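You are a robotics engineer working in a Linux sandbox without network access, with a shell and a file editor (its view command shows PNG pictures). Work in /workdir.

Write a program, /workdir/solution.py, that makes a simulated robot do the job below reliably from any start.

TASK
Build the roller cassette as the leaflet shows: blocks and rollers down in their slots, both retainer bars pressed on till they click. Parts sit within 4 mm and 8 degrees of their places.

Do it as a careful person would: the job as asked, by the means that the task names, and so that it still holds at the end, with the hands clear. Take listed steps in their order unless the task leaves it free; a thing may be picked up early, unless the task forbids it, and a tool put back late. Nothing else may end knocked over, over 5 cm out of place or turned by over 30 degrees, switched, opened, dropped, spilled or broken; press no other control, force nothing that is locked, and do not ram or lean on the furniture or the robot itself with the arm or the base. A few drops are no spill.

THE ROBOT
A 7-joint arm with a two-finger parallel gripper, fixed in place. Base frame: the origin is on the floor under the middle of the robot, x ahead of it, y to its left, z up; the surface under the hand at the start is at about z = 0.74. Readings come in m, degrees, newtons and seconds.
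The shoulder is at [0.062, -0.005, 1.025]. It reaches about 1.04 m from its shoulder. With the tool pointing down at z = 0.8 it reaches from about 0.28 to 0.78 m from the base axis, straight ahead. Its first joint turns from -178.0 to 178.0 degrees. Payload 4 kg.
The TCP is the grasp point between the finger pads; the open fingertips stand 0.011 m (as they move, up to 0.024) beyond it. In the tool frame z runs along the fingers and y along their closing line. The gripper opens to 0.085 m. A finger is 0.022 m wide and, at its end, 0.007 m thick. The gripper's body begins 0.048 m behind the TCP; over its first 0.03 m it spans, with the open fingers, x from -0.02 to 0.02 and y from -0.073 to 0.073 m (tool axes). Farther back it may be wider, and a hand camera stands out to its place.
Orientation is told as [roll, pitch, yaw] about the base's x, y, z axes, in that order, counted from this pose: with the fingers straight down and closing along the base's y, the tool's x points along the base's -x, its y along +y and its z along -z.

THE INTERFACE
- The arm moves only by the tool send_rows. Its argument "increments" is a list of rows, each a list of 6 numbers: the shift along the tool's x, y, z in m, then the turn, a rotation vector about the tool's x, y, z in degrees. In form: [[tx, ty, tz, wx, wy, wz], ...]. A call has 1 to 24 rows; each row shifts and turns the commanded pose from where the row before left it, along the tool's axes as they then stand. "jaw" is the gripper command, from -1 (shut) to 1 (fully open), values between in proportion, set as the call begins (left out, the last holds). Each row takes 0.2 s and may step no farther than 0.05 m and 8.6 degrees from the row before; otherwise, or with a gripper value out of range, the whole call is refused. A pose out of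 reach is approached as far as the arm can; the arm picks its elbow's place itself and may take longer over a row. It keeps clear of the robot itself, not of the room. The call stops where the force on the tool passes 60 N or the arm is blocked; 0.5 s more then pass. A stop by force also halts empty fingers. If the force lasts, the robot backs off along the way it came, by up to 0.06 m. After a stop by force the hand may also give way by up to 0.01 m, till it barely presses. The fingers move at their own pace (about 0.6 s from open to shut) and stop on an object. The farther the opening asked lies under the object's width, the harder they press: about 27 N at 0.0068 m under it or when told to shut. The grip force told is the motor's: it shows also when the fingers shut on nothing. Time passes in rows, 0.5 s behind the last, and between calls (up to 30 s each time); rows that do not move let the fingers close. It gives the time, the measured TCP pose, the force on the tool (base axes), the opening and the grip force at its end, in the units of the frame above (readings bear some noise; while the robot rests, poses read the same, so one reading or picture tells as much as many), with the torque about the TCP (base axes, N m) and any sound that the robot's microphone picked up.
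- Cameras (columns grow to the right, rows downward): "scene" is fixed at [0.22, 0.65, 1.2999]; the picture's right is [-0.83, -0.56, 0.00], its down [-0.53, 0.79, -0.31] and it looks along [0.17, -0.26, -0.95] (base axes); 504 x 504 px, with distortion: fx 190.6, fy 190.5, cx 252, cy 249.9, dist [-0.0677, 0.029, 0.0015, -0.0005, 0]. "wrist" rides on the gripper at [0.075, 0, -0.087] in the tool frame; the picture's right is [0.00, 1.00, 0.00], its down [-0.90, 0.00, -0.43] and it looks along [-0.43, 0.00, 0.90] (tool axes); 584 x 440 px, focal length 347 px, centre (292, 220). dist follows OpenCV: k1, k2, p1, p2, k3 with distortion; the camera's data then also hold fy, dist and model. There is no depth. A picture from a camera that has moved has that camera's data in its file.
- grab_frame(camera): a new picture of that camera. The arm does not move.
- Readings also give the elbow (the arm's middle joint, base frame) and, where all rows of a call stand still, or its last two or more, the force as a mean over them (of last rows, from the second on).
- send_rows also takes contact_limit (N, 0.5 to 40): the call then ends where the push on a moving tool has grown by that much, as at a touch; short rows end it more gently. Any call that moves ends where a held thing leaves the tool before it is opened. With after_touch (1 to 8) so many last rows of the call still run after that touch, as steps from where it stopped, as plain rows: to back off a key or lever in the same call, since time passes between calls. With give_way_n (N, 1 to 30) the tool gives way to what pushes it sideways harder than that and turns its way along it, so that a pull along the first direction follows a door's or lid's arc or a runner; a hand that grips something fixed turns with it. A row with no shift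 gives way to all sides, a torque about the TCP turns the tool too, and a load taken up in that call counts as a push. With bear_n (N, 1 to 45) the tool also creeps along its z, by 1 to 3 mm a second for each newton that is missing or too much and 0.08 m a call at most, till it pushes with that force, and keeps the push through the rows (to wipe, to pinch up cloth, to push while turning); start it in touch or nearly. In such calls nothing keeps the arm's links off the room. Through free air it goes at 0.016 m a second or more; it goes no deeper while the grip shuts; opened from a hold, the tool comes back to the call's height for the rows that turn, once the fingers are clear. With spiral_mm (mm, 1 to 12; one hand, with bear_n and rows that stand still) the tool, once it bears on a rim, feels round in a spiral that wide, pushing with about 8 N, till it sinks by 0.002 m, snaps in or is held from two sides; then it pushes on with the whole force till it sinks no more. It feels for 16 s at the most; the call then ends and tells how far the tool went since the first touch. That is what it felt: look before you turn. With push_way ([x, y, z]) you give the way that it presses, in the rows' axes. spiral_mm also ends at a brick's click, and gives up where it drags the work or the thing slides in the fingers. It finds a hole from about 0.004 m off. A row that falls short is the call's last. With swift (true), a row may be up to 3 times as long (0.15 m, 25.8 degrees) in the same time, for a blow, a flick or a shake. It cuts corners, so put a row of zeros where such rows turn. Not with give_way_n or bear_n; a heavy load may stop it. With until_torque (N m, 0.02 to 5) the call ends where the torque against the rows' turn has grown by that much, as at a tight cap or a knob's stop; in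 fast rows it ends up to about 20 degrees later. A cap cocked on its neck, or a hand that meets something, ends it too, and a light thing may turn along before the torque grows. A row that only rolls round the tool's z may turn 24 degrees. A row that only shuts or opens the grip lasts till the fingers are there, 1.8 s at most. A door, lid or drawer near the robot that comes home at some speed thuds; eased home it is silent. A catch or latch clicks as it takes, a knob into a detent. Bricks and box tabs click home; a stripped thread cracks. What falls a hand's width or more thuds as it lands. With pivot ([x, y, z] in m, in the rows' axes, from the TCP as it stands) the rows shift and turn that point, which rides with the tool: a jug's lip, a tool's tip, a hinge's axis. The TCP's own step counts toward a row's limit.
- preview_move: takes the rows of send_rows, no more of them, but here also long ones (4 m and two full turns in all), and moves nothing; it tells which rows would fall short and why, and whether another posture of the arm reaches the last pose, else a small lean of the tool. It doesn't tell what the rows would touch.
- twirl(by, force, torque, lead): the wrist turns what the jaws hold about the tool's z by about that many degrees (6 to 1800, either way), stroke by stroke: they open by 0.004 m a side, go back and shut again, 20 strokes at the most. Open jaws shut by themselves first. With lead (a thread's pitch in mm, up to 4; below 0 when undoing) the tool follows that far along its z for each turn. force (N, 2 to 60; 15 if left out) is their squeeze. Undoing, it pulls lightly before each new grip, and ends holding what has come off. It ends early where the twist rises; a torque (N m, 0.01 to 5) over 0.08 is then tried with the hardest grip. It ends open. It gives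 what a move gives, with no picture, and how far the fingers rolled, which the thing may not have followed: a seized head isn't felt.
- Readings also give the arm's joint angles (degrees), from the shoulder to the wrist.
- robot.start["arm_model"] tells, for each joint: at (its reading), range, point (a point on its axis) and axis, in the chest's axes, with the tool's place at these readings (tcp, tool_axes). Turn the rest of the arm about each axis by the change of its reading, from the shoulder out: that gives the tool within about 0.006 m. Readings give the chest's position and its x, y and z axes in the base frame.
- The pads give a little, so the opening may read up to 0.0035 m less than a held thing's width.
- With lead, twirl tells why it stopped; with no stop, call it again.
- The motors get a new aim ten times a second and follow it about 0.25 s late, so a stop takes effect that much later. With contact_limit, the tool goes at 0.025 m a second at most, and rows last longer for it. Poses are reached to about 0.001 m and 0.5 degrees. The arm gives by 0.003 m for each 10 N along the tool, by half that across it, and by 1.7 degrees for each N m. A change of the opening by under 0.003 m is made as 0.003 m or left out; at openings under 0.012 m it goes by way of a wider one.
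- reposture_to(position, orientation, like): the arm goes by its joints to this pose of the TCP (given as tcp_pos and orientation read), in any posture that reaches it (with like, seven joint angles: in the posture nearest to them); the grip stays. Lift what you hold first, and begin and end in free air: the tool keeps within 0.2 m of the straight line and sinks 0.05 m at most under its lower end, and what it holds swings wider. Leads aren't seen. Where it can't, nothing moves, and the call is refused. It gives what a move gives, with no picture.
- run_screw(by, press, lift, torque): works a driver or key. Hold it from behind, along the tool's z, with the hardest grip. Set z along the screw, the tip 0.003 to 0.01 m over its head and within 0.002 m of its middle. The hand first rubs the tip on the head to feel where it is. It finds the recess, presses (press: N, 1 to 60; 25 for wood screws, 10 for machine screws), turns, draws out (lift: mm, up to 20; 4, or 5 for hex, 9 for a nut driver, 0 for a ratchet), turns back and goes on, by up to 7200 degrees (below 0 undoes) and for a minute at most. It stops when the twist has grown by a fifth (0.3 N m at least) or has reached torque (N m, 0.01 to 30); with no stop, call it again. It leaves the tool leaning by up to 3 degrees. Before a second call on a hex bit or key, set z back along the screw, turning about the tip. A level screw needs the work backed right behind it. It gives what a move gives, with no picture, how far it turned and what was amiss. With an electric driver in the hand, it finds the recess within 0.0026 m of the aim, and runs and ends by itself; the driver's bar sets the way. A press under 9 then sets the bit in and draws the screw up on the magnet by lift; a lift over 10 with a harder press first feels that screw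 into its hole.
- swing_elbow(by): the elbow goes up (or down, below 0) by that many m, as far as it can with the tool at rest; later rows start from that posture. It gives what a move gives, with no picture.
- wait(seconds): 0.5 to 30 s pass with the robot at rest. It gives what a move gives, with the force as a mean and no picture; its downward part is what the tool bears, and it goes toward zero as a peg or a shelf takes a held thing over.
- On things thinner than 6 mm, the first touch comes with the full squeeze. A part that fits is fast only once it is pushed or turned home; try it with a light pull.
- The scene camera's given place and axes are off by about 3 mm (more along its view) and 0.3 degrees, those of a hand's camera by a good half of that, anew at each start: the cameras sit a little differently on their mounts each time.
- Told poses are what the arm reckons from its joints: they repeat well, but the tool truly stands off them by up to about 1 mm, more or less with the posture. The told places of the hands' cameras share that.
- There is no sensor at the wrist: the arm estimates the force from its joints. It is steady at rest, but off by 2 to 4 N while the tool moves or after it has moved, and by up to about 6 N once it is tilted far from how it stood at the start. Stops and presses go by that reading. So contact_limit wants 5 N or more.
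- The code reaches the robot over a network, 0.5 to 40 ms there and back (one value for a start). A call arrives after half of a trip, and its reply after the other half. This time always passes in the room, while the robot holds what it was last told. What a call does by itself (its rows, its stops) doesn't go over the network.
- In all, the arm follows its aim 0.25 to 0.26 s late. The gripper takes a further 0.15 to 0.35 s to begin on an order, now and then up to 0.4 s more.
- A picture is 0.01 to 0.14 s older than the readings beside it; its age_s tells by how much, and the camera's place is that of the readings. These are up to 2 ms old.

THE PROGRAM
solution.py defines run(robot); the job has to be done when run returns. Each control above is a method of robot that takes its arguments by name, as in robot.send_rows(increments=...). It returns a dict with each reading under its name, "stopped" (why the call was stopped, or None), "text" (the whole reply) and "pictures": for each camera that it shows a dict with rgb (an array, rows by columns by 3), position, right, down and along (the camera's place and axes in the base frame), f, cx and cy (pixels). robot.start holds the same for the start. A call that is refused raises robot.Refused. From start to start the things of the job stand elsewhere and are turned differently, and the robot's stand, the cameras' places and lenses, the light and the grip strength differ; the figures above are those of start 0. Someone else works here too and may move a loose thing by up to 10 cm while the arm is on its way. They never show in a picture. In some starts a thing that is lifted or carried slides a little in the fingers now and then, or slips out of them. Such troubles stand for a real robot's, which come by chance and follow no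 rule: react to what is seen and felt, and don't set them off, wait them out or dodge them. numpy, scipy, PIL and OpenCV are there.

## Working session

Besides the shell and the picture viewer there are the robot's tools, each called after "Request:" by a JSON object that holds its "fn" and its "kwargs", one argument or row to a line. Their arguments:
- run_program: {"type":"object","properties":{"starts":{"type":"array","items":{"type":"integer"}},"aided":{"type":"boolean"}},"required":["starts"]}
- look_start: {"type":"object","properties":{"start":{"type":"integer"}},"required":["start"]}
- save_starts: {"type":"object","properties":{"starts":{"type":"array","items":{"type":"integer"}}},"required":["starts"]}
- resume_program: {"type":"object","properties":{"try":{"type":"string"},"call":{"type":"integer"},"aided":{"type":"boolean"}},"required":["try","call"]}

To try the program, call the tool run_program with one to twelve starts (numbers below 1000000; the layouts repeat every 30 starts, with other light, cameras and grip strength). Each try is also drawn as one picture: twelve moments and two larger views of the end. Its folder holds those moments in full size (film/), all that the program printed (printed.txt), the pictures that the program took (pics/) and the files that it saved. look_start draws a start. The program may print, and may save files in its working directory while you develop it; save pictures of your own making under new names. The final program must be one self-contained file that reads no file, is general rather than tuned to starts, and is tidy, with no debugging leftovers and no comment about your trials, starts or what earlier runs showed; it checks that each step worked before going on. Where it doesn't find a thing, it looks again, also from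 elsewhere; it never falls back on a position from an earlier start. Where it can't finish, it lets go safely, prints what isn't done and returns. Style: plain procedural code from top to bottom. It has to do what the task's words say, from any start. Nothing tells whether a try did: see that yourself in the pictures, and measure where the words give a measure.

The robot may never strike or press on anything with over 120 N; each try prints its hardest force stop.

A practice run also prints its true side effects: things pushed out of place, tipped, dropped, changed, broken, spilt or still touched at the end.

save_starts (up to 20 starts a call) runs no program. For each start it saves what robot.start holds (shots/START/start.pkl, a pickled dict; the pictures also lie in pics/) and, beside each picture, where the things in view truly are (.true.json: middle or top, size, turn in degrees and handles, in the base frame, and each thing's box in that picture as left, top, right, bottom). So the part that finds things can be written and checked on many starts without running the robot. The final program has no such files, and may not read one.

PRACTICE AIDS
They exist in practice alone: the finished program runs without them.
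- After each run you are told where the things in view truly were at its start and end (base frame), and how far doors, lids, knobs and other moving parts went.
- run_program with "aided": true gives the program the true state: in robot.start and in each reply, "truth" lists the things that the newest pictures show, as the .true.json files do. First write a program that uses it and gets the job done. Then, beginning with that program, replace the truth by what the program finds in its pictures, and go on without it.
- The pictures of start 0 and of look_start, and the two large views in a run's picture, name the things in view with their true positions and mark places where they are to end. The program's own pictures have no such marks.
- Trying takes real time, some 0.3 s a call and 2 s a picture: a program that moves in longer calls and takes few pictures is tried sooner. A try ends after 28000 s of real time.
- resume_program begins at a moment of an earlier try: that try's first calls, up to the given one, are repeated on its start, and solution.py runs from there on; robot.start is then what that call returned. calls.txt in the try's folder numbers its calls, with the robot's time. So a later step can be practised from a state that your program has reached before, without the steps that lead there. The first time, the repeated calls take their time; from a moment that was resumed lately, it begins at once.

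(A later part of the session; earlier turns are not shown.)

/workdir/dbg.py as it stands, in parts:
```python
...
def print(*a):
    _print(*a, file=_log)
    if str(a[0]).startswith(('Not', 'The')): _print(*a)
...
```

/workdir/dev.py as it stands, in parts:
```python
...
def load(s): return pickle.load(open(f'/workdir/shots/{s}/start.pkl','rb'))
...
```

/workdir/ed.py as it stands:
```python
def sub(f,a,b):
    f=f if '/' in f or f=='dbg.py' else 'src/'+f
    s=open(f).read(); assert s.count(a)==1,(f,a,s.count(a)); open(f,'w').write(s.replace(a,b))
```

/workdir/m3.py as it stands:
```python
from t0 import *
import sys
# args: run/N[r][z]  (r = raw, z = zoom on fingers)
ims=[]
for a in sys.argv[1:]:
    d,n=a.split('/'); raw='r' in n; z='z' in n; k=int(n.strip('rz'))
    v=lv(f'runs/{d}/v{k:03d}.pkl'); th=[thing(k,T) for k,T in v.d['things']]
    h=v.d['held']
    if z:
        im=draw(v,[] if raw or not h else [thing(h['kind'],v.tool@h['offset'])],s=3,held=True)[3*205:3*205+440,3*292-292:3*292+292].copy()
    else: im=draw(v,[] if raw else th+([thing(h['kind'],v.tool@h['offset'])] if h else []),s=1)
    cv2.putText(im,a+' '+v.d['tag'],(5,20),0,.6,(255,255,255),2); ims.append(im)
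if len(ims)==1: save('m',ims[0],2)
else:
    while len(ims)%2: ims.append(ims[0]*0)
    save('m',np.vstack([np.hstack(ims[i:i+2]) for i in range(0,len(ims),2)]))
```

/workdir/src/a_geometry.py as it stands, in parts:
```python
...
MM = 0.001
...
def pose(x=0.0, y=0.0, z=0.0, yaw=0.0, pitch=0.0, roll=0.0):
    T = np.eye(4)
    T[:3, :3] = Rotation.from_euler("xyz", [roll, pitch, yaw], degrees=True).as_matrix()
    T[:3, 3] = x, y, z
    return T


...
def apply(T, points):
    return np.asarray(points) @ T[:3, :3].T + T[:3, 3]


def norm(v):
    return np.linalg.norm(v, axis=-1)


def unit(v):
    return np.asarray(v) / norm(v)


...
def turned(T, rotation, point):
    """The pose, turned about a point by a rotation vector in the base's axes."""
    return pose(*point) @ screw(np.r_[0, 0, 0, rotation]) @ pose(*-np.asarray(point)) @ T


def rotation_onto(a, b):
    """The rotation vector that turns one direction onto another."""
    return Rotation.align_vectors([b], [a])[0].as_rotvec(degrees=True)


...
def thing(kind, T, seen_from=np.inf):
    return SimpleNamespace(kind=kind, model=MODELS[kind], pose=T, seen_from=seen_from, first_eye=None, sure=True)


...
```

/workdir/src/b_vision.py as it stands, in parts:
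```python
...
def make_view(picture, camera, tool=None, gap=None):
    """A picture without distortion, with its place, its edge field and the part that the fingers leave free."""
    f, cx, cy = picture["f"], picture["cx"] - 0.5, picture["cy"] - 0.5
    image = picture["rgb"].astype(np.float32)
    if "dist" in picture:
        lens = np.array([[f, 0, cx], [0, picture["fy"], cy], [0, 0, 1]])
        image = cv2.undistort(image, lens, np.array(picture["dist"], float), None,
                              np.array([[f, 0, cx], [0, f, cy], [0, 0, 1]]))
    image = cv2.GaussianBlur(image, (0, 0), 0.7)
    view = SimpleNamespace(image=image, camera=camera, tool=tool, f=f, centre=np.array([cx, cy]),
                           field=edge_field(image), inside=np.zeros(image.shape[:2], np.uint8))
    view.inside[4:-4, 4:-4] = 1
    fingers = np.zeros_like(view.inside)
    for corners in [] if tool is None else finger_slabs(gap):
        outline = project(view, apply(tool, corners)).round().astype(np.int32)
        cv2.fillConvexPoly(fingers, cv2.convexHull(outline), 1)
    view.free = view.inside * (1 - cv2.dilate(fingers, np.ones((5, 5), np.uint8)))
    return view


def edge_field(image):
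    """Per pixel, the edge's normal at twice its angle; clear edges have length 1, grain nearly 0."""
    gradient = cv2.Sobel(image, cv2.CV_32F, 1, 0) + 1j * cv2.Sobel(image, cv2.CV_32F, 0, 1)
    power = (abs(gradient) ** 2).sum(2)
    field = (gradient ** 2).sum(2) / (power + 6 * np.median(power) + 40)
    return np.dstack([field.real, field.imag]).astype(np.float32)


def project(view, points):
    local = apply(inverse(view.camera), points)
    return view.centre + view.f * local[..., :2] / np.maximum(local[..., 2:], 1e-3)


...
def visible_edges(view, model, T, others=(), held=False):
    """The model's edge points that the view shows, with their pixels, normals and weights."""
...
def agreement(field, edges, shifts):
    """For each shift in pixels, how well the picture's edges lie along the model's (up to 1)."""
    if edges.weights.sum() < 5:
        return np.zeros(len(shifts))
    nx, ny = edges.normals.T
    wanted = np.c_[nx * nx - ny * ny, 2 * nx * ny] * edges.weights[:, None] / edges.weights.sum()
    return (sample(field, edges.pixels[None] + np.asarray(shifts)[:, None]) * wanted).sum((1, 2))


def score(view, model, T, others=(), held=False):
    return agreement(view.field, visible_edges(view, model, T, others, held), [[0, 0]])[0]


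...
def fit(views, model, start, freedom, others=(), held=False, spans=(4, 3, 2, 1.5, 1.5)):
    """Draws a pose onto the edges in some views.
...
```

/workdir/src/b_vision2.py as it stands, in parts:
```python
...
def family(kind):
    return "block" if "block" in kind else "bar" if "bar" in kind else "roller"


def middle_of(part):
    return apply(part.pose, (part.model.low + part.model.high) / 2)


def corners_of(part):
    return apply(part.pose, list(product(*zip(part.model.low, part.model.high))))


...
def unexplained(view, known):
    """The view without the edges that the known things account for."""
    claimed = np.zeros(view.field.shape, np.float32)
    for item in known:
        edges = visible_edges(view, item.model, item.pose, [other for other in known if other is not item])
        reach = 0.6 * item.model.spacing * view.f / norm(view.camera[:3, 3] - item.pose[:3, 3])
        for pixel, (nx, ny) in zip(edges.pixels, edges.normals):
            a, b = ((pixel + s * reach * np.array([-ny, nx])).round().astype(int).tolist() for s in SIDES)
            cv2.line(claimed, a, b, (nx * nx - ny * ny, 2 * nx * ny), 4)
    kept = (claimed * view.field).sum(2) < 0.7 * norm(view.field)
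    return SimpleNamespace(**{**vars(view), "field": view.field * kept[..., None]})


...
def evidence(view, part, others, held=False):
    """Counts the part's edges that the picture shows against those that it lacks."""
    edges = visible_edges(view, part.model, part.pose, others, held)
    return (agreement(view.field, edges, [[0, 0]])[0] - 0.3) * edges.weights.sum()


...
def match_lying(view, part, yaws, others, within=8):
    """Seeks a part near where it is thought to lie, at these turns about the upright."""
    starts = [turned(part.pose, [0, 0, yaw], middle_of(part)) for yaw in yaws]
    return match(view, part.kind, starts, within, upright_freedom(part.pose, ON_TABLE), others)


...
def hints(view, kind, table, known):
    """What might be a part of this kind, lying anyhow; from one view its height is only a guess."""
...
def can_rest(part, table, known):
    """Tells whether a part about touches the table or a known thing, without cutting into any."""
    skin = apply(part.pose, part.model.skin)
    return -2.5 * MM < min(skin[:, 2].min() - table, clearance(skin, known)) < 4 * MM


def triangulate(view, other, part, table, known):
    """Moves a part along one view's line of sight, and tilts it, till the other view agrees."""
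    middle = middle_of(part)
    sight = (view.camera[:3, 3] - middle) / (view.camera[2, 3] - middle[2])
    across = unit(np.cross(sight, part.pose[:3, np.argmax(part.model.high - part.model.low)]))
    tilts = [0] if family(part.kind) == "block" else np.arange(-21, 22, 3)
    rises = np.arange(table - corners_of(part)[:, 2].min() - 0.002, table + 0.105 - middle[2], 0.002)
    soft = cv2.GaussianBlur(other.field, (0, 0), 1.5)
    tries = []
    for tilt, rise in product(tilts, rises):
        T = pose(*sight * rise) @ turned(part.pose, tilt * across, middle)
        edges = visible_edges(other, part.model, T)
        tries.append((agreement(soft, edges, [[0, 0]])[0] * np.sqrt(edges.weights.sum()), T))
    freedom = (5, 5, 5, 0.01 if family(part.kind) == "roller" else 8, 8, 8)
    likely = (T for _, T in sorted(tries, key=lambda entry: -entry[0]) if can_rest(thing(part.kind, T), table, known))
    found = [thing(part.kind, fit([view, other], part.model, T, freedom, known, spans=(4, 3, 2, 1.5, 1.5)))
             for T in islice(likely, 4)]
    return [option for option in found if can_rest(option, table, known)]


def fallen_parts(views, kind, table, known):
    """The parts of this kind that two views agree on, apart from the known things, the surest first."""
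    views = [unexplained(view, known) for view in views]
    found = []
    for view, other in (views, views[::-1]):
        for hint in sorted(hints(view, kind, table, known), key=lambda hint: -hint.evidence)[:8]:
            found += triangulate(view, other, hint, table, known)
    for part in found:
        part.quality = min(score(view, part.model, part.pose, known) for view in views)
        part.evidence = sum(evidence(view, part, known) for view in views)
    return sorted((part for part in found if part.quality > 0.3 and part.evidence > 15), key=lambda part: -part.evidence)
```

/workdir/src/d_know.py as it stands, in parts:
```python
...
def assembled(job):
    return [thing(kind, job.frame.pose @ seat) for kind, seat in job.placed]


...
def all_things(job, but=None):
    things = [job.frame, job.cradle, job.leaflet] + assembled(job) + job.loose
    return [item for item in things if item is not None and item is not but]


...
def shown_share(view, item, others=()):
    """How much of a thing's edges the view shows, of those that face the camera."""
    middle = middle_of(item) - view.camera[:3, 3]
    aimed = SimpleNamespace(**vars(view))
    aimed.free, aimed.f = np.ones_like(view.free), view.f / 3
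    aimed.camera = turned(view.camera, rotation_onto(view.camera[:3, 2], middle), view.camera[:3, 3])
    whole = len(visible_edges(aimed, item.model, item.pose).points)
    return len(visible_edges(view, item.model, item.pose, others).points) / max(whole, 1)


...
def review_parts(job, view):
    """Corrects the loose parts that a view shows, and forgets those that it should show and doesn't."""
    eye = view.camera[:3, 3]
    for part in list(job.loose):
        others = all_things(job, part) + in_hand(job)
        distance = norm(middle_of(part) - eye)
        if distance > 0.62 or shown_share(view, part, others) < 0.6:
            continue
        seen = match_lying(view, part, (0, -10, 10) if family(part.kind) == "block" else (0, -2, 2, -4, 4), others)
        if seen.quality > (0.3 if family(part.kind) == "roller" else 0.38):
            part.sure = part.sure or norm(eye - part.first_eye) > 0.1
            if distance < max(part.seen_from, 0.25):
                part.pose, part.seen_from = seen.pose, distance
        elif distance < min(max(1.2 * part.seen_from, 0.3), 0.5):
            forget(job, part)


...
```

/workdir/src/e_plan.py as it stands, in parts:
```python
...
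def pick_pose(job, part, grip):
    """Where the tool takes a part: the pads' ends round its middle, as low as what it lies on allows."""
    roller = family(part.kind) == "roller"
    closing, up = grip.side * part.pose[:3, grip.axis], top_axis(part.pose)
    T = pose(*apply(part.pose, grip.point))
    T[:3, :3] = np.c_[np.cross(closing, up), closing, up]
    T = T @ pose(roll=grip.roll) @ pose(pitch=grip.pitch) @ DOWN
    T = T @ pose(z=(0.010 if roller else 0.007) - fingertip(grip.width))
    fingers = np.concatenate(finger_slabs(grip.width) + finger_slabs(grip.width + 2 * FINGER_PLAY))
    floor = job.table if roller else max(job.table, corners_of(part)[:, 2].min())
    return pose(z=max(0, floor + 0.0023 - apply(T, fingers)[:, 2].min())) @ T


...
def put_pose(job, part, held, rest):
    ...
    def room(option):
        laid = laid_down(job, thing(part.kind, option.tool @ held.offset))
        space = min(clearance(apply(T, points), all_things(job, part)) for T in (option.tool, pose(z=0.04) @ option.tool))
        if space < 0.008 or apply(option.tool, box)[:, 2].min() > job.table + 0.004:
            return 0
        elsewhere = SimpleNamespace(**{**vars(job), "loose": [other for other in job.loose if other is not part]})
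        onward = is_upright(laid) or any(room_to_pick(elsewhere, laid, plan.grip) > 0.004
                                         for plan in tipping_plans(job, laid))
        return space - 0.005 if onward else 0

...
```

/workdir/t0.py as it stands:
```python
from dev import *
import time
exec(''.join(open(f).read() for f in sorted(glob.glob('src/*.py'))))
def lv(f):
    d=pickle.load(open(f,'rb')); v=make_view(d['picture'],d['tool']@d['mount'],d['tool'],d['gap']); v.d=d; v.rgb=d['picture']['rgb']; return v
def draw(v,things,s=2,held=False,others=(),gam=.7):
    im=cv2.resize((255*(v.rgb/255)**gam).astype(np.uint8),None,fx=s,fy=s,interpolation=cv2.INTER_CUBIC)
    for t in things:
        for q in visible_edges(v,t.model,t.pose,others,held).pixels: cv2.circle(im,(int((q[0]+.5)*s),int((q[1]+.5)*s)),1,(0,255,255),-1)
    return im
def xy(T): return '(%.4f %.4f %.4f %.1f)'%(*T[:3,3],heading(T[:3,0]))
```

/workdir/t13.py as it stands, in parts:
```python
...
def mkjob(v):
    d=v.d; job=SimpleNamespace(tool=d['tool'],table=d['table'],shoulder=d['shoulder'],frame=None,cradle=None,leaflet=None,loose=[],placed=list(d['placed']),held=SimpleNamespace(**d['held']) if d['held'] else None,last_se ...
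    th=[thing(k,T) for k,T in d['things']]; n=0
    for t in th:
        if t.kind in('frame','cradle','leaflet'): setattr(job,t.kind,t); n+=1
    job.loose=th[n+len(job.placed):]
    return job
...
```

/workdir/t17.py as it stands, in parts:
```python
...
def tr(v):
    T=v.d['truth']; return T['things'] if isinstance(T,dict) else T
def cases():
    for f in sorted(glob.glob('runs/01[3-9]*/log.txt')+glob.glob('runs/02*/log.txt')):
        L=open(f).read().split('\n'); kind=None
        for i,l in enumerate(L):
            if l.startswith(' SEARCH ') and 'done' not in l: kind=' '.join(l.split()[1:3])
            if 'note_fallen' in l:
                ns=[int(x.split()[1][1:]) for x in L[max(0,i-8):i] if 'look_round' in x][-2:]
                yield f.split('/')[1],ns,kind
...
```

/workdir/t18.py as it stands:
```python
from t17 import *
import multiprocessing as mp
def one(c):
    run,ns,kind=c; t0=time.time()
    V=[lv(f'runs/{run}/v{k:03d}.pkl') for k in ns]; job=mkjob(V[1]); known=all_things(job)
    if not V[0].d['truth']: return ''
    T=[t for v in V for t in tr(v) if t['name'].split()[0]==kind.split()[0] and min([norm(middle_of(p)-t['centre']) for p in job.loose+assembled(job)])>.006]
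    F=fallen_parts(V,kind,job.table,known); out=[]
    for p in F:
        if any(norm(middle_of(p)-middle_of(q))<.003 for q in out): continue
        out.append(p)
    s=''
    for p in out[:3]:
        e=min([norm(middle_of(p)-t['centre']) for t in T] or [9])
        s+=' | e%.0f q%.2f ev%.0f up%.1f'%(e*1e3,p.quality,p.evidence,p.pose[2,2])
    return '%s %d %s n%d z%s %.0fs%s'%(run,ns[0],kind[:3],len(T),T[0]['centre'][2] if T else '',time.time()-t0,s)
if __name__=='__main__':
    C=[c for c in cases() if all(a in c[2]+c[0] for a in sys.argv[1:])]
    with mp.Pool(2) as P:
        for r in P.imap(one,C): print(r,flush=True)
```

View /workdir/tmp/m.png

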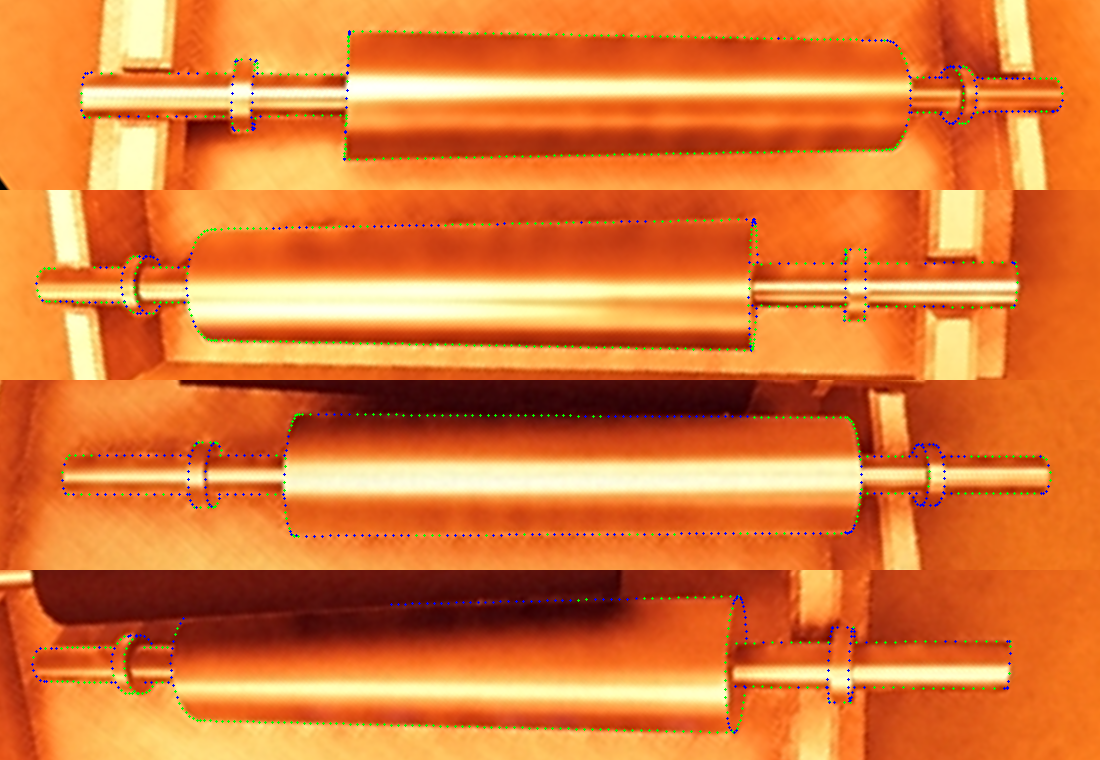

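```bash
cd /workdir && python - <<'EOF'
from ed import sub
s=open('src/b_vision2.py').read()
a=s.index('def triangulate('); b=s.index('def fallen_parts(')
s=s[:a]+'''def along_sight(view, other, part, rises, tilts):
    """Moves and tilts a part in ways that one view can hardly tell, and rates each pose in the other view."""
    middle, length = middle_of(part), part.pose[:3, np.argmax(part.model.high - part.model.low)]
    sight = (view.camera[:3, 3] - middle) / (view.camera[2, 3] - middle[2])
    shifts = MM * np.array([a * sight + b * length for a, b in product(range(-15, 16), range(-4, 5, 2))])
    tries = []
    for rise, tilt in product(rises, [0] if family(part.kind) == "block" else tilts):
        T = pose(*sight * rise) @ turned(part.pose, tilt * unit(np.cross(sight, length)), middle)
        edges = visible_edges(other, part.model, T)
        votes = agreement(other.soft, edges, project(other, apply(T, edges.points) + shifts[:, None]) - edges.pixels)
        tries.append((votes.max() * np.sqrt(edges.weights.sum()), pose(*shifts[votes.argmax()]) @ T))
    return [thing(part.kind, T) for _, T in sorted(tries, key=lambda entry: -entry[0])]


def triangulate(view, other, hint, table, known):
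    """The poses on which two views agree, starting from what one of them shows."""
    rises = table - corners_of(hint)[:, 2].min() + np.array([0.013, 0.043, 0.073])
    freedom = (5, 5, 5, 0.01 if family(hint.kind) == "roller" else 8, 8, 8)
    found = []
    for part in along_sight(view, other, hint, rises, np.arange(-21, 22, 1.5))[:3]:
        for views in ((other, view), (view, other)):
            found.append(part)
            part = along_sight(*views, part, [0], np.arange(-9, 10))[0]
        found.append(part)
    found = [thing(hint.kind, fit([view, other], hint.model, part.pose, freedom, known, spans=(3, 2, 1.5, 1.5)))
             for part in found]
    return [part for part in found if can_rest(part, table, known)]


'''+s[b:]
s=s.replace('''    return SimpleNamespace(**{**vars(view), "field": view.field * kept[..., None]})''','''    field = view.field * kept[..., None]
    return SimpleNamespace(**{**vars(view), "field": field, "soft": cv2.GaussianBlur(field, (0, 0), 0.8)})''')
open('src/b_vision2.py','w').write(s)
sub('b_vision.py','''    """For each shift in pixels, how well the picture's edges lie along the model's (up to 1)."""''','''    """For each shift in pixels, common or one to a point, how well the picture's edges lie along the model's."""''')
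sub('b_vision.py','edges.pixels[None] + np.asarray(shifts)[:, None])','edges.pixels + np.reshape(shifts, (len(shifts), -1, 2)))')
EOF
OMP_NUM_THREADS=1 OPENBLAS_NUM_THREADS=1 python t18.py 2>&1 | cut -c1-200 | head -50
```

```text
013_start17 8 low n2 z0.747 25s | e1 q0.69 ev112 up1.0
013_start17 41 tal n2 z0.753 24s | e0 q0.62 ev96 up1.0 | e118 q0.33 ev15 up0.1
013_start17 68 ret n2 z0.749 12s | e2 q0.56 ev51 up1.0
013_start19 14 low n2 z0.747 20s | e1 q0.67 ev107 up1.0 | e4 q0.44 ev28 up-0.0
013_start19 29 met n2 z0.77 27s | e2 q0.55 ev133 up1.0
013_start19 31 met n2 z0.77 27s | e2 q0.50 ev120 up1.0 | e5 q0.37 ev52 up1.0
013_start20 29 met n2 z0.77 22s | e1 q0.42 ev63 up1.0 | e5 q0.39 ev38 up1.0 | e6 q0.35 ev27 up1.0
013_start20 31 met n2 z0.77 25s | e1 q0.49 ev79 up1.0 | e4 q0.40 ev62 up1.0 | e8 q0.39 ev56 up1.0
013_start20 46 tal n2 z0.753 7s | e1 q0.62 ev108 up1.0
013_start20 57 tal n2 z0.753 15s | e1 q0.62 ev98 up1.0
013_start20 60 tal n2 z0.753 11s | e1 q0.67 ev105 up-0.0 | e6 q0.31 ev17 up0.1
013_start20 75 rub n2 z0.774 18s | e2 q0.72 ev221 up1.0 | e3 q0.48 ev100 up1.0 | e17 q0.35 ev41 up1.0
013_start20 78 rub n2 z0.772 17s | e1 q0.72 ev210 up1.0 | e5 q0.40 ev63 up1.0 | e9 q0.40 ev54 up1.0
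013_start20 85 adh n2 z0.77 18s | e2 q0.45 ev97 up1.0
013_start21 8 low n2 z0.747 28s | e1 q0.52 ev49 up1.0
013_start21 27 met n2 z0.765 17s
013_start21 33 met n2 z0.765 23s
```

```bash
cd /workdir && cat > t20.py <<'EOF'
from t17 import *
run,n,kind=sys.argv[1],int(sys.argv[2]),sys.argv[3]
V=[lv(f'runs/{run}/v{k:03d}.pkl') for k in (n,n+1)]; job=mkjob(V[1]); known=all_things(job)
U=[unexplained(v,known) for v in V]
T=[t for t in tr(V[0])+tr(V[1]) if t['name'].split()[0]==kind.split()[0] and min([norm(middle_of(p)-t['centre']) for p in job.loose+assembled(job)])>.006]; print(T[:1])
import t0
cr=can_rest; t0.can_rest=lambda *a: True
for u,o in (U,U[::-1]):
    for h in sorted(hints(u,kind,job.table,known),key=lambda h:-h.evidence)[:8]:
        F=sorted(triangulate(u,o,h,job.table,known),key=lambda p:-sum(evidence(x,p,known) for x in U))
        print('hint',xy(h.pose),'%.2f %.0f'%(h.quality,h.evidence),*['| e%.0f q%.2f,%.2f ev%.0f r%d'%(min(norm(middle_of(p)-t['centre']) for t in T)*1e3,*[score(x,p.model,p.pose,known) for x in U],sum(evidence(x,p,known) for x in U),cr(p,job.table,known)) for p in F[:3]])
EOF
python t20.py 013_start21 27 'metal roller' | cut -c1-200
```

```text
[{'name': 'metal roller', 'centre': [0.241, 0.547, 0.765], 'size': [0.194, 0.024, 0.024], 'yaw': -68.0, 'tilt': 26, 'foot_top_z': [0.733, 0.798]}]
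hint (0.2385 0.5479 0.7504 112.2) 0.42 29 | e11 q0.41,0.41 ev45 r0 | e5 q0.40,0.40 ev42 r0 | e15 q0.39,0.41 ev35 r0
hint (0.2495 0.5360 0.7502 115.7) 0.34 10 | e54 q0.21,0.27 ev-37 r0 | e54 q0.20,0.27 ev-40 r0 | e39 q0.15,0.31 ev-41 r0
hint (0.2481 0.5538 0.7852 108.5) 0.32 5 | e8 q0.39,0.38 ev31 r0 | e17 q0.34,0.42 ev30 r0 | e18 q0.33,0.40 ev26 r0
hint (0.2619 0.5112 0.7853 115.9) 0.29 -1 | e43 q0.32,0.33 ev10 r0 | e43 q0.32,0.33 ev10 r0 | e43 q0.33,0.32 ev10 r0
hint (0.2336 0.5445 0.7852 116.3) 0.29 -3 | e5 q0.40,0.40 ev41 r0 | e6 q0.38,0.40 ev38 r0 | e15 q0.38,0.41 ev35 r0
hint (0.2543 0.5091 0.7504 109.7) 0.28 -4 | e39 q0.25,0.27 ev-21 r0 | e32 q0.23,0.26 ev-29 r1 | e32 q0.23,0.26 ev-29 r1
hint (0.2417 0.5454 0.7502 106.5) 0.41 25 | e14 q0.39,0.44 ev33 r0 | e13 q0.36,0.43 ev29 r0 | e26 q0.37,0.34 ev9 r0
hint (0.2511 0.5537 0.7850 104.5) 0.34 10 | e15 q0.39,0.44 ev40 r0 | e8 q0.36,0.45 ev37 r0 | e8 q0.36,0.45 ev36 r0
hint (0.2308 0.5903 0.7502 104.2) 0.28 -4 | e46 q0.40,0.32 ev20 r0 | e44 q0.37,0.33 ev17 r0 | e46 q0.37,0.32 ev16 r0
hint (0.2709 0.5132 0.7854 114.2) 0.26 -10 | e45 q0.34,0.32 ev11 r0 | e44 q0.33,0.32 ev10 r0 | e44 q0.33,0.32 ev10 r0
hint (0.2606 0.5048 0.7504 114.5) 0.26 -10 | e43 q0.33,0.33 ev11 r0 | e43 q0.33,0.33 ev11 r0 | e43 q0.31,0.33 ev10 r0
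hint (0.2462 0.5677 0.7854 99.9) 0.22 -22 | e26 q0.31,0.32 ev5 r0 | e26 q0.30,0.32 ev4 r0 | e26 q0.30,0.32 ev3 r0
```

```bash
cd /workdir && cat > t21.py <<'EOF'
from t17 import *
def sharp_field(image,sig,k):
    g=cv2.Sobel(image,cv2.CV_32F,1,0)+1j*cv2.Sobel(image,cv2.CV_32F,0,1)
    c=cv2.GaussianBlur(image,(0,0),sig); gc=cv2.Sobel(c,cv2.CV_32F,1,0)+1j*cv2.Sobel(c,cv2.CV_32F,0,1)
    p=(abs(g)**2).sum(2); pc=(abs(gc)**2).sum(2)
    f=(g**2).sum(2)/(p+6*np.median(p)+40)*np.clip((np.sqrt(p/(pc+1))-1)/k,0,1)
    return np.dstack([f.real,f.imag]).astype(np.float32)
rows=[]
for n in (27,28):
    v=lv(f'runs/013_start21/v{n:03d}.pkl')
    rows.append(np.hstack([cv2.resize((norm(f)[30:330,130:480]*255).astype(np.uint8),None,fx=1.3,fy=1.3) for f in (v.field,sharp_field(v.image,1.5,.4),sharp_field(v.image,1.2,.35))]))
cv2.imwrite('tmp/m.png',np.vstack(rows))
EOF
python t21.py
```

```text
(no output)
```

View /workdir/tmp/m.png

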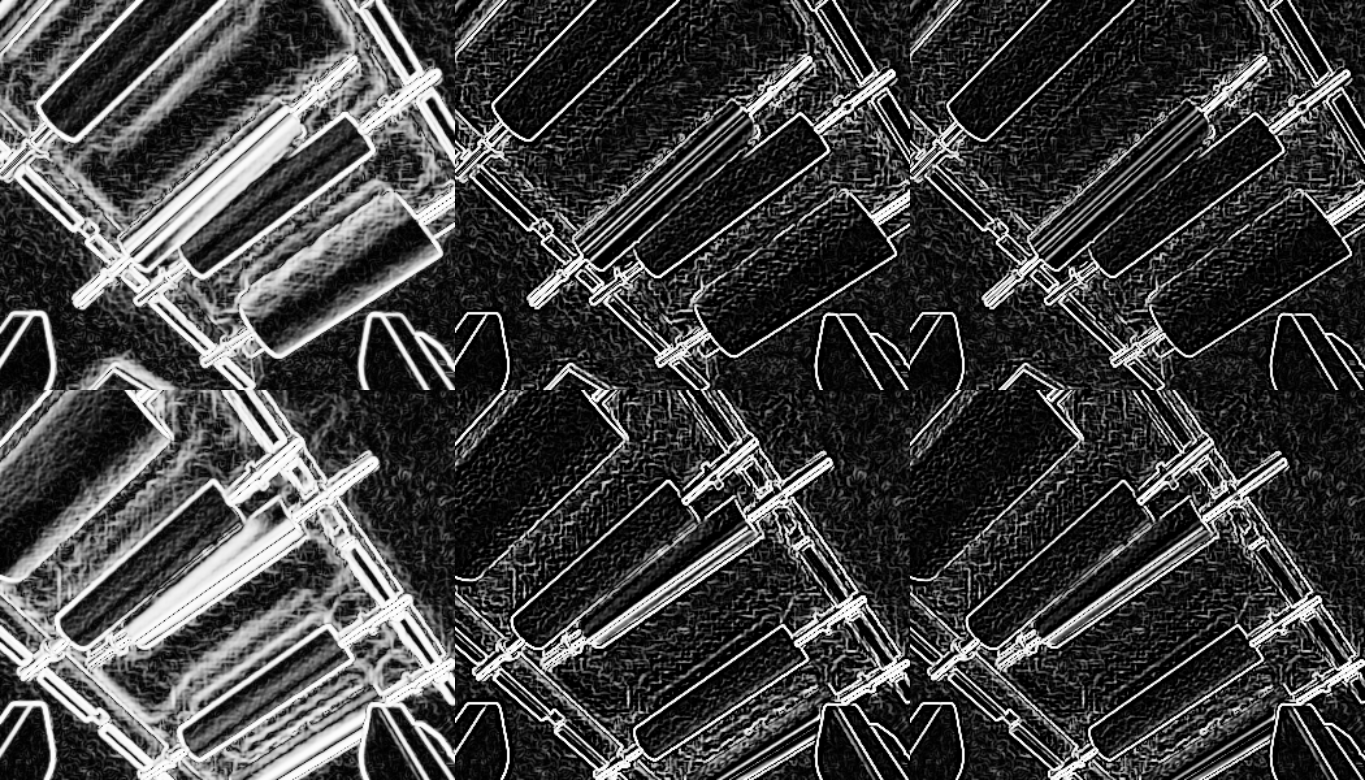

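```bash
cd /workdir && cat > t22.py <<'EOF'
from t17 import *
import t0, multiprocessing as mp
from t21 import sharp_field
def one(c):
    run,ns,kind=c; t0_=time.time()
    V=[lv(f'runs/{run}/v{k:03d}.pkl') for k in ns]; job=mkjob(V[1]); known=all_things(job)
    for v in V: v.field=sharp_field(v.image,1.5,.4)
    T=[t for v in V for t in tr(v) if t['name'].split()[0]==kind.split()[0] and min([norm(middle_of(p)-t['centre']) for p in job.loose+assembled(job)])>.006]
    U=[unexplained(v,known) for v in V]; F=[]
    for u,o in (U,U[::-1]):
        for h in sorted(hints(u,kind,job.table,known),key=lambda h:-h.evidence)[:8]: F+=triangulate(u,o,h,job.table,known)
    for p in F: p.q=[score(x,p.model,p.pose,known) for x in U]; p.evidence=sum(evidence(x,p,known) for x in U)
    F.sort(key=lambda p:-p.evidence); out=[]
    for p in F:
        if not any(norm(middle_of(p)-middle_of(q))<.003 for q in out): out.append(p)
    s=''
    for p in out[:3]:
        e=min([norm(middle_of(p)-t['centre']) for t in T] or [9])
        s+=' | e%.0f q%.2f,%.2f ev%.0f up%.1f'%(e*1e3,*p.q,p.evidence,p.pose[2,2])
    return '%s %d %s z%s %.0fs%s'%(run,ns[0],kind[:3],T[0]['centre'][2] if T else '',time.time()-t0_,s)
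def ev(view, part, others, held=False):
    edges = visible_edges(view, part.model, part.pose, others, held)
    return (agreement(view.field, edges, [[0, 0]])[0] - 0.15) * edges.weights.sum()
t0.evidence=evidence=ev
if __name__=='__main__':
    C=[c for c in cases() if all(a in c[2]+c[0] for a in sys.argv[1:])]
    with mp.Pool(2) as P:
        for r in P.imap(one,C): print(r,flush=True)
EOF
OMP_NUM_THREADS=1 OPENBLAS_NUM_THREADS=1 python t22.py 2>&1 | cut -c1-200 | head -50
```

```text
013_start17 8 low z0.747 25s | e1 q0.60,0.63 ev132 up1.0 | e6 q0.46,0.03 ev21 up-0.1 | e6 q0.12,0.19 ev1 up0.0
013_start17 41 tal z0.753 26s | e0 q0.55,0.56 ev119 up1.0 | e117 q0.40,0.20 ev32 up-1.0 | e90 q0.27,0.25 ev28 up0.0
013_start17 68 ret z0.749 14s | e1 q0.50,0.49 ev66 up1.0 | e184 q0.26,0.43 ev22 up-0.0 | e7 q0.31,0.26 ev19 up-0.0
013_start19 14 low z0.747 20s | e1 q0.59,0.59 ev121 up1.0 | e4 q0.39,0.32 ev37 up-0.0 | e6 q0.31,0.24 ev28 up0.0
013_start19 29 met z0.77 18s | e2 q0.57,0.51 ev196 up1.0 | e43 q0.26,0.20 ev35 up1.0 | e42 q0.25,0.17 ev34 up1.0
013_start19 31 met z0.77 30s | e2 q0.48,0.56 ev181 up1.0 | e13 q0.28,0.36 ev84 up1.0 | e25 q0.26,0.37 ev76 up1.0
013_start20 29 met z0.77 11s | e209 q0.34,0.23 ev32 up1.0 | e168 q0.13,0.29 ev16 up1.0 | e173 q0.13,0.27 ev12 up1.0
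013_start20 31 met z0.77 16s | e194 q0.36,0.29 ev51 up1.0 | e6 q0.34,0.15 ev38 up1.0 | e8 q0.29,0.15 ev26 up1.0
013_start20 46 tal z0.753 10s | e1 q0.60,0.52 ev128 up1.0 | e6 q0.24,0.22 ev22 up-0.0 | e5 q0.30,0.12 ev16 up-0.1
013_start20 57 tal z0.753 12s | e1 q0.57,0.52 ev116 up1.0 | e5 q0.30,0.27 ev36 up-0.0 | e8 q0.11,0.31 ev19 up-0.0
013_start20 60 tal z0.753 14s | e1 q0.65,0.73 ev137 up-0.0 | e6 q0.20,0.41 ev44 up-0.0 | e3 q0.27,0.23 ev32 up1.0
013_start20 75 rub z0.774 21s | e2 q0.69,0.69 ev278 up1.0 | e3 q0.48,0.46 ev167 up1.0 | e14 q0.12,0.14 ev-11 up1.0
013_start20 78 rub z0.772 16s | e1 q0.69,0.67 ev258 up1.0 | e6 q0.43,0.40 ev133 up1.0 | e10 q0.40,0.37 ev120 up1.0
013_start20 85 adh z0.77 14s | e2 q0.38,0.43 ev132 up1.0 | e5 q0.32,0.24 ev64 up1.0 | e179 q0.25,-0.02 ev9 up0.9
013_start21 8 low z0.747 32s | e1 q0.64,0.48 ev65 up1.0 | e15 q0.23,0.11 ev5 up-0.0 | e10 q0.21,0.12 ev5 up-0.1
013_start21 27 met z0.765 17s | e1 q0.33,0.45 ev113 up1.0 | e4 q0.23,0.28 ev48 up1.0 | e19 q0.19,0.29 ev43 up1.0
013_start21 33 met z0.765 17s | e1 q0.34,0.44 ev114 up1.0 | e4 q0.23,0.38 ev73 up1.0 | e20 q0.17,0.29 ev42 up1.0
```

```bash
cd /workdir && python - <<'EOF'
s=open('t22.py').read()
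s=s.replace("    for v in V: v.field=sharp_field(v.image,1.5,.4)\n","    H=[unexplained(v,known) for v in V]; w=float(os.environ['W'])\n    for v in V: v.field=w*sharp_field(v.image,1.5,.4)+(1-w)*v.field\n")
s=s.replace("for u,o in (U,U[::-1]):","for u,o,hv in ((*U,H[0]),(*U[::-1],H[1])):").replace("hints(u,kind","hints(hv,kind").replace("import t0,","import os, t0,")
open('t22.py','w').write(s)
EOF
export OMP_NUM_THREADS=1 OPENBLAS_NUM_THREADS=1; W=1 python t22.py metal 2>&1 | cut -c1-200 | head -50; W=.6 python t22.py metal 2>&1 | cut -c1-200 | head; python m3.py 013_start20/29r 013_start20/30r 013_start20/31r 013_start20/32r
```

```text
013_start19 29 met z0.77 29s | e2 q0.56,0.52 ev196 up1.0 | e42 q0.24,0.20 ev36 up1.0 | e39 q0.25,0.18 ev31 up1.0
013_start19 31 met z0.77 30s | e2 q0.48,0.56 ev181 up1.0 | e5 q0.32,0.44 ev109 up1.0 | e4 q0.32,0.40 ev104 up1.0
013_start20 29 met z0.77 21s | e1 q0.40,0.47 ev110 up1.0 | e5 q0.31,0.36 ev72 up1.0 | e6 q0.28,0.38 ev71 up1.0
013_start20 31 met z0.77 22s | e1 q0.37,0.48 ev107 up1.0 | e15 q0.16,0.24 ev20 up1.0 | e20 q0.16,0.23 ev19 up1.0
013_start21 27 met z0.765 27s | e1 q0.33,0.46 ev114 up1.0 | e5 q0.23,0.33 ev61 up1.0 | e25 q0.13,0.29 ev33 up1.0
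013_start21 33 met z0.765 17s | e1 q0.34,0.44 ev113 up1.0 | e5 q0.21,0.38 ev67 up1.0 | e4 q0.28,0.26 ev60 up1.0
013_start19 29 met z0.77 29s | e2 q0.56,0.54 ev201 up1.0 | e42 q0.25,0.21 ev41 up1.0 | e45 q0.25,0.21 ev38 up1.0
013_start19 31 met z0.77 30s | e2 q0.49,0.57 ev186 up1.0 | e5 q0.34,0.44 ev115 up1.0 | e35 q0.18,0.28 ev44 up1.0
013_start20 29 met z0.77 21s | e4 q0.40,0.39 ev92 up1.0 | e6 q0.31,0.38 ev77 up1.0 | e3 q0.18,0.47 ev68 up1.0
013_start20 31 met z0.77 23s | e1 q0.42,0.50 ev120 up1.0 | e13 q0.17,0.25 ev25 up1.0 | e16 q0.16,0.25 ev23 up1.0
013_start21 27 met z0.765 26s | e1 q0.34,0.47 ev120 up1.0 | e25 q0.18,0.29 ev48 up1.0 | e23 q0.22,0.23 ev39 up1.0
013_start21 33 met z0.765 20s | e1 q0.36,0.46 ev122 up1.0 | e5 q0.23,0.39 ev76 up1.0 | e24 q0.22,0.30 ev58 up1.0
```

View /workdir/tmp/m.png

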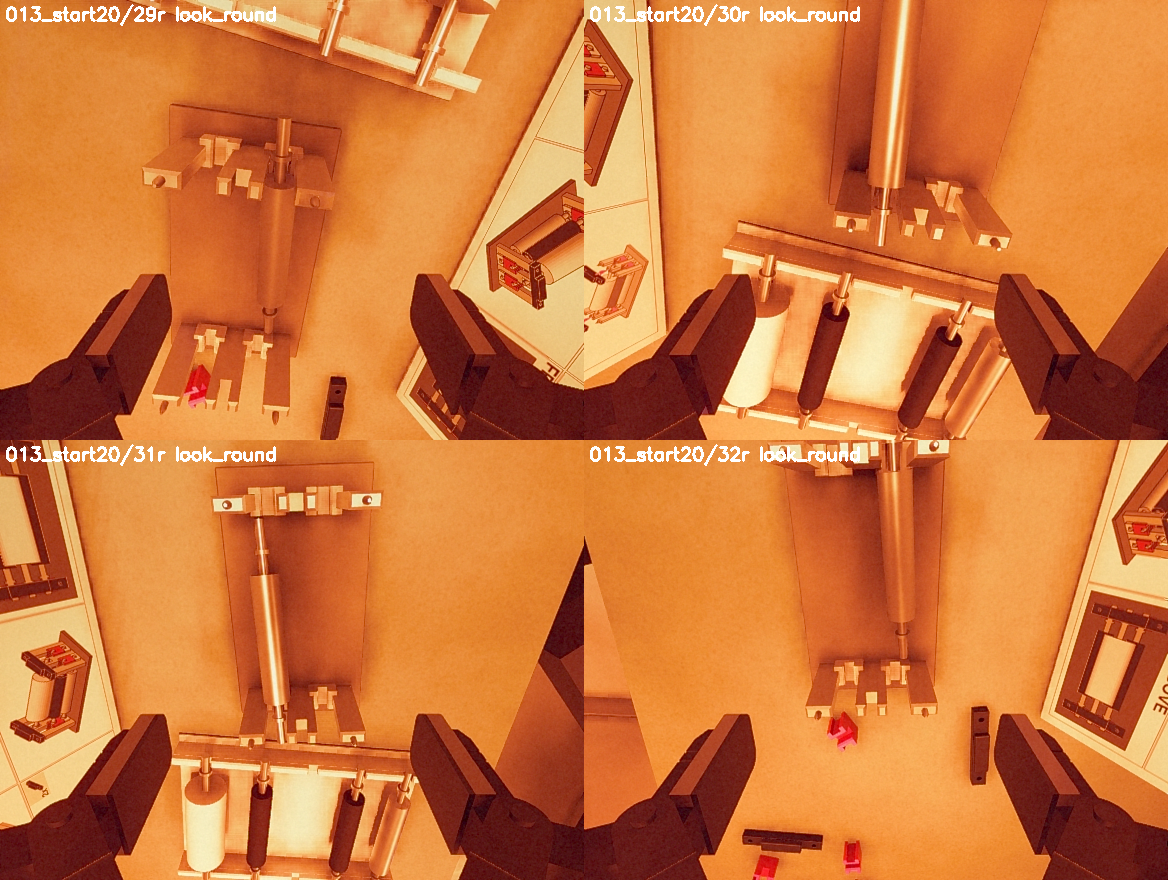

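```bash
cd /workdir && python - <<'EOF'
from ed import sub
sub('b_vision.py','''def edge_field(image):
    """Per pixel, the edge's normal at twice its angle; clear edges have length 1, grain nearly 0."""
    gradient = cv2.Sobel(image, cv2.CV_32F, 1, 0) + 1j * cv2.Sobel(image, cv2.CV_32F, 0, 1)
    power = (abs(gradient) ** 2).sum(2)
    field = (gradient ** 2).sum(2) / (power + 6 * np.median(power) + 40)
    return np.dstack([field.real, field.imag]).astype(np.float32)
''','''def gradient_of(image):
    return cv2.Sobel(image, cv2.CV_32F, 1, 0) + 1j * cv2.Sobel(image, cv2.CV_32F, 0, 1)


def edge_field(image):
    """Per pixel, the edge's normal at twice its angle; clear edges have length 1, grain nearly 0."""
    gradient = gradient_of(image)
    power = norm(gradient) ** 2
    field = (gradient ** 2).sum(2) / (power + 6 * np.median(power) + 40)
    return np.dstack([field.real, field.imag]).astype(np.float32)


def altered(original, **changes):
    return SimpleNamespace(**{**vars(original), **changes})


def crisp(view):
    """The view without the soft edges of shadows and highlights."""
    sharpness = norm(gradient_of(view.image)) / np.hypot(norm(gradient_of(cv2.GaussianBlur(view.image, (0, 0), 1.5))), 1)
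    return altered(view, field=view.field * np.clip((sharpness[..., None] - 1) / 0.4, 0, 1), chance=0.15)
''')
sub('b_vision.py','field=edge_field(image), inside','field=edge_field(image), chance=0.3, inside')
sub('b_vision2.py','[[0, 0]])[0] - 0.3) * edges','[[0, 0]])[0] - view.chance) * edges')
sub('b_vision2.py','''    return SimpleNamespace(**{**vars(view), "field": field, "soft": cv2.GaussianBlur(field, (0, 0), 0.8)})''','''    return altered(view, field=field, soft=cv2.GaussianBlur(field, (0, 0), 0.8))''')
sub('b_vision2.py','''    views = [unexplained(view, known) for view in views]
    found = []
    for view, other in (views, views[::-1]):
        for hint in sorted(hints(view, kind, table, known), key=lambda hint: -hint.evidence)[:8]:
            found += triangulate(view, other, hint, table, known)
''','''    hinted = [hints(unexplained(view, known), kind, table, known) for view in views]
    views, found = [unexplained(crisp(view), known) for view in views], []
    for (view, other), options in zip((views, views[::-1]), hinted):
        for hint in sorted(options, key=lambda hint: -hint.evidence)[:8]:
            found += triangulate(view, other, hint, table, known)
''')
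sub('b_vision2.py','part.quality > 0.3 and part.evidence > 15','part.quality > 0.3 and part.evidence > 45')
sub('d_know.py','''    aimed = SimpleNamespace(**vars(view))
    aimed.free, aimed.f = np.ones_like(view.free), view.f / 3
    aimed.camera = turned(view.camera, rotation_onto(view.camera[:3, 2], middle), view.camera[:3, 3])
''','''    aimed = altered(view, free=np.ones_like(view.free), f=view.f / 3,
                    camera=turned(view.camera, rotation_onto(view.camera[:3, 2], middle), view.camera[:3, 3]))
''')
sub('e_plan.py','''SimpleNamespace(**{**vars(job), "loose": [other for other in job.loose if other is not part]})''','''altered(job, loose=[other for other in job.loose if other is not part])''')
EOF
cat > t23.py <<'EOF'
from t17 import *
R={}
for f in sorted(glob.glob('runs/01[13]*/v*.pkl')):
    d=pickle.load(open(f,'rb'))
    if d['tag']!='take': continue
    v=lv(f); job=mkjob(v); part=min(job.loose,key=lambda p:norm(middle_of(p)-apply(v.tool,[0,0,.075])))
    if family(part.kind)!='roller' and hash(f)%3: continue
    t=min(tr(v),key=lambda t:norm(middle_of(part)-t['centre'])); others=all_things(job,part)
    part.pose=part.pose@pose(.002,.003,0,1)
    for nm,u in (('plain',v),('crisp',crisp(v))):
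        s=match_lying(u,part,(0,-10,10) if family(part.kind)=='block' else (0,-2,2,-4,4),others)
        R.setdefault(part.kind+' '+nm,[]).append((s.quality,norm((middle_of(s)-t['centre'])[:2])*1e3))
for k in sorted(R): r=np.array(R[k]); print('%-22s'%k,len(r),'q',np.percentile(r[:,0],[0,10,50]).round(2),'err',np.percentile(r[:,1],[50,90,100]).round(1))
EOF
python t23.py
```

```text
adhesive roll crisp    10 q [0.54 0.56 0.6 ] err [0.6 1.4 1.5]
adhesive roll plain    10 q [0.6  0.6  0.66] err [0.6 1.4 1.5]
low block crisp        18 q [0.63 0.68 0.72] err [0.6 1.2 1.2]
low block plain        18 q [0.72 0.74 0.77] err [0.6 1.2 1.2]
metal roller crisp     26 q [0.45 0.47 0.57] err [0.7 1.4 2. ]
metal roller plain     26 q [0.44 0.5  0.59] err [0.7 1.4 2. ]
retainer bar crisp     7 q [0.21 0.21 0.55] err [  0.9 583.3 585.3]
retainer bar plain     7 q [0.24 0.26 0.6 ] err [  0.9 582.  582.8]
rubber roller crisp    22 q [0.61 0.62 0.68] err [0.8 1.4 1.4]
rubber roller plain    22 q [0.67 0.68 0.71] err [0.8 1.4 1.4]
tall block crisp       16 q [0.66 0.66 0.7 ] err [0.7 1.2 1.5]
tall block plain       16 q [0.69 0.72 0.77] err [0.7 1.2 1.5]
```

```bash
cd /workdir && python - <<'EOF'
from ed import sub
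sub('d_know.py','''        seen = match_lying(view, part, (0, -10, 10) if family(part.kind) == "block" else (0, -2, 2, -4, 4), others)
        if seen.quality > (0.3 if family(part.kind) == "roller" else 0.38):''','''        roller = family(part.kind) == "roller"
        yaws = (0, -10, 10) if family(part.kind) == "block" else (0, -2, 2, -4, 4)
        seen = match_lying(crisp(view) if roller else view, part, yaws, others)
        if seen.quality > (0.25 if roller else 0.38):''')
EOF
sed -n '60,118p' runs/013_start20/log.txt | cut -c1-140; sed -n '286,316p' runs/013_start20/log.txt | cut -c1-140
```

```text
    lower ok=1 t=120.2 miss[0.2 -0.0 -0.1 -0.0 0.0 -0.2] F[0.1 0.2 0.2] gap31.3  
    set_jaw ok=1 t=121.3 miss[0.0 -0.8 -0.2 0.0 0.0 0.4] F[1.6 0.8 1.1] gap18.8  
 insert low block (-0.0850 0.0210 0.0142 y0.0) r0.473
  look v012 sight t=131
    hold low q0.61 d[-0.3 0.0 -0.4] rot[0.1 -0.1 0.0] ERR[0.5 0.2 1.1]
    frame ok=1 q0.66 d[-0.1 0.1 0.0 0.0 0.0 0.0]
    INJECT drop low block in move settle (0.4267 0.3006 0.8566 y49.8)
    DROPPED (injected)
    set_jaw ok=1 t=139.4 miss[0.1 0.1 -0.0 0.0 -0.0 -0.1] F[0.5 0.7 -2.0] gap24.9  
  look v013 sits t=142
    frame ok=1 q0.64 d[0.1 0.4 0.0 0.0 0.0 0.0]
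    sits=1 low block q0.46 d[0.3 -0.6 0.1 -0.0 -0.0 -0.0]
 plan 0.1s seat
 take low block (0.4484 0.1533 0.7393 y108.9) up1.0 r0.417 ax0 p3 r0 tw-3
  look v014 take t=149
    lower ok=1 t=155.7 miss[-0.7 0.0 0.2 -0.1 -0.1 -0.2] F[0.4 0.2 -0.9] gap30.7  
    set_jaw ok=1 t=156.8 miss[0.8 0.6 -0.6 -0.1 -0.1 -0.1] F[0.8 -0.7 0.1] gap18.8  
 insert low block (0.0850 -0.0210 0.0142 y0.0) r0.513
  look v015 sight t=165
    hold low q0.61 d[-0.1 0.0 -0.1] rot[-0.0 -0.1 0.0] ERR[0.1 -0.1 0.7]
    frame ok=1 q0.70 d[0.4 0.0 0.0 0.0 0.0 0.1]
  look v016 sight t=171
    hold low q0.63 d[-0.0 0.0 0.0] rot[-0.0 0.0 -0.0] ERR[1.1 0.4 1.2]
    frame ok=1 q0.78 d[-0.2 -0.2 0.0 0.0 0.0 0.0]
    lower ok=0 t=180.2 miss[0.4 -0.2 -3.6 -0.0 0.5 -0.0] F[0.4 0.3 1.3] gap18.8 stopped in row 17: touch 
    release at [85.4 -21.9 14.9 -0.4 -0.1 0.1]
    set_jaw ok=1 t=182.4 miss[-0.0 0.0 0.1 -0.0 0.0 0.0] F[0.5 0.5 0.7] gap25.2  
 -> inserted
  look v017 sits t=185
    frame ok=1 q0.70 d[0.2 -0.2 0.0 0.0 0.0 0.0]
    sits=1 low block q0.57 d[0.3 -0.7 0.1 0.0 0.0 -0.1]
 plan 0.3s seat
 take low block (0.6526 0.0304 0.7385 y138.4) up1.0 r0.593 ax0 p-3 r0 tw43
  look v018 take t=195
    lower ok=1 t=201.6 miss[-0.4 0.3 -0.1 0.2 0.0 0.2] F[0.4 0.2 0.2] gap31.3  
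    set_jaw ok=1 t=202.7 miss[-0.0 0.0 -0.0 0.1 0.0 0.1] F[0.5 0.2 0.4] gap18.8  
 insert low block (0.0850 0.0210 0.0142 y0.0) r0.472
  look v019 sight t=213
    hold low q0.41 d[-3.4 -0.1 8.4] rot[0.1 -121.8 -0.1] ERR[-12.1 0.1 0.7]
    frame ok=1 q0.61 d[-0.1 0.0 0.0 0.0 0.0 0.1]
 put_down
  look v020 put_down t=227
    hold low q0.48 d[-0.5 0.2 0.1] rot[-0.0 -2.5 0.1] ERR[-13.3 -0.9 0.2]
    lower ok=1 t=232.2 miss[-0.2 -0.4 -0.1 -0.2 0.0 0.2] F[0.6 -0.9 0.3] gap18.8  
    release at [-232.3 101.3 9.0 41.5 -101.2 -101.2]
    set_jaw ok=1 t=234.7 miss[0.0 0.0 0.0 -0.0 -0.1 0.1] F[0.6 -0.6 0.5] gap24.9  
 -> INSERT FAILED
 plan 1.7s TABLE
 take low block (0.4878 0.1439 0.7515 y4.6) up-0.0 r0.451 ax0 p0 r0 tw77
  look v021 take t=251
    GONE low block (0.4878 0.1439 0.7515 y4.6)
    NEW low block (0.4894 0.1317 0.7387 y4.7) up1.0 q0.74
 TAKE FAILED
 SEARCH low block 1 0
  look v022 look_round t=256
  look v023 look_round t=264
 SEARCH done
 plan 0.3s seat
 take low block (0.4894 0.1317 0.7387 y4.7) up1.0 r0.449 ax0 p-3 r0 tw71
    set_jaw ok=1 t=760.3 miss[0.0 0.0 0.0 0.0 -0.0 -0.0] F[-1.2 -0.9 -0.6] gap24.9  
 SEARCH tall block 1 0
  look v060 look_round t=767
  look v061 look_round t=775
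    note_fallen 12.1s
    FALLEN tall block (0.5938 0.2550 0.7521 y114.4) [0.6058 0.2605 0.7519] up-0.0 q0.67 ev105
 SEARCH done
 plan 1.1s TABLE
 take tall block (0.5938 0.2549 0.7523 y114.7) up-0.0 r0.592 ax2 p0 r0 tw-90
  look v062 take t=796
    lower ok=1 t=802.4 miss[-0.9 0.6 -0.4 -0.4 0.2 -0.0] F[0.3 0.3 1.4] gap38.3  
    set_jaw ok=1 t=803.5 miss[1.0 -0.4 -0.1 -0.2 0.1 -0.0] F[-1.4 1.3 0.1] gap26.7  
 put_down
  look v063 put_down t=814
    hold tal q0.63 d[-0.1 -0.1 -0.1] rot[0.0 0.8 -0.1] ERR[1.5 -0.3 0.7]
    lower ok=0 t=820.2 miss[-1.1 -0.2 -4.9 0.0 0.1 -0.1] F[-0.1 1.7 1.8] gap26.7 stopped in row 7: touch 
    release at [-261.8 24.2 13.9 83.7 38.9 38.8]
    set_jaw ok=1 t=822.2 miss[-0.1 -0.0 0.0 -0.0 0.0 0.0] F[0.1 1.9 1.4] gap31.9  
 plan 0.9s TABLE
 take tall block (0.5594 0.1837 0.7515 y-170.2) up0.0 r0.532 ax0 p-35 r0 tw43
  look v064 take t=834
    lower ok=1 t=840.5 miss[-0.2 0.2 1.2 0.2 0.1 0.1] F[0.8 0.7 1.0] gap31.9  
    set_jaw ok=1 t=842.0 miss[-0.3 -0.1 -0.9 0.1 -0.4 -0.0] F[-0.6 -0.4 -0.1] gap18.8  
 put_down
  look v065 put_down t=854
    hold tal q0.73 d[0.2 -0.1 -0.4] rot[-0.2 0.4 0.1] ERR[0.6 0.5 1.1]
    lower ok=0 t=859.7 miss[4.1 0.7 -3.8 -0.0 -0.1 0.2] F[-0.5 -1.8 3.1] gap18.8 stopped in row 7: touch 
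    release at [-253.5 15.3 2.0 0.1 -0.1 34.6]
    set_jaw ok=1 t=861.7 miss[-0.1 0.0 0.1 0.1 0.1 -0.0] F[-0.6 -0.9 2.3] gap25.2  
 plan 0.1s seat
 take tall block (0.5588 0.1958 0.7385 y174.7) up1.0 r0.536 ax0 p0 r0 tw63
```

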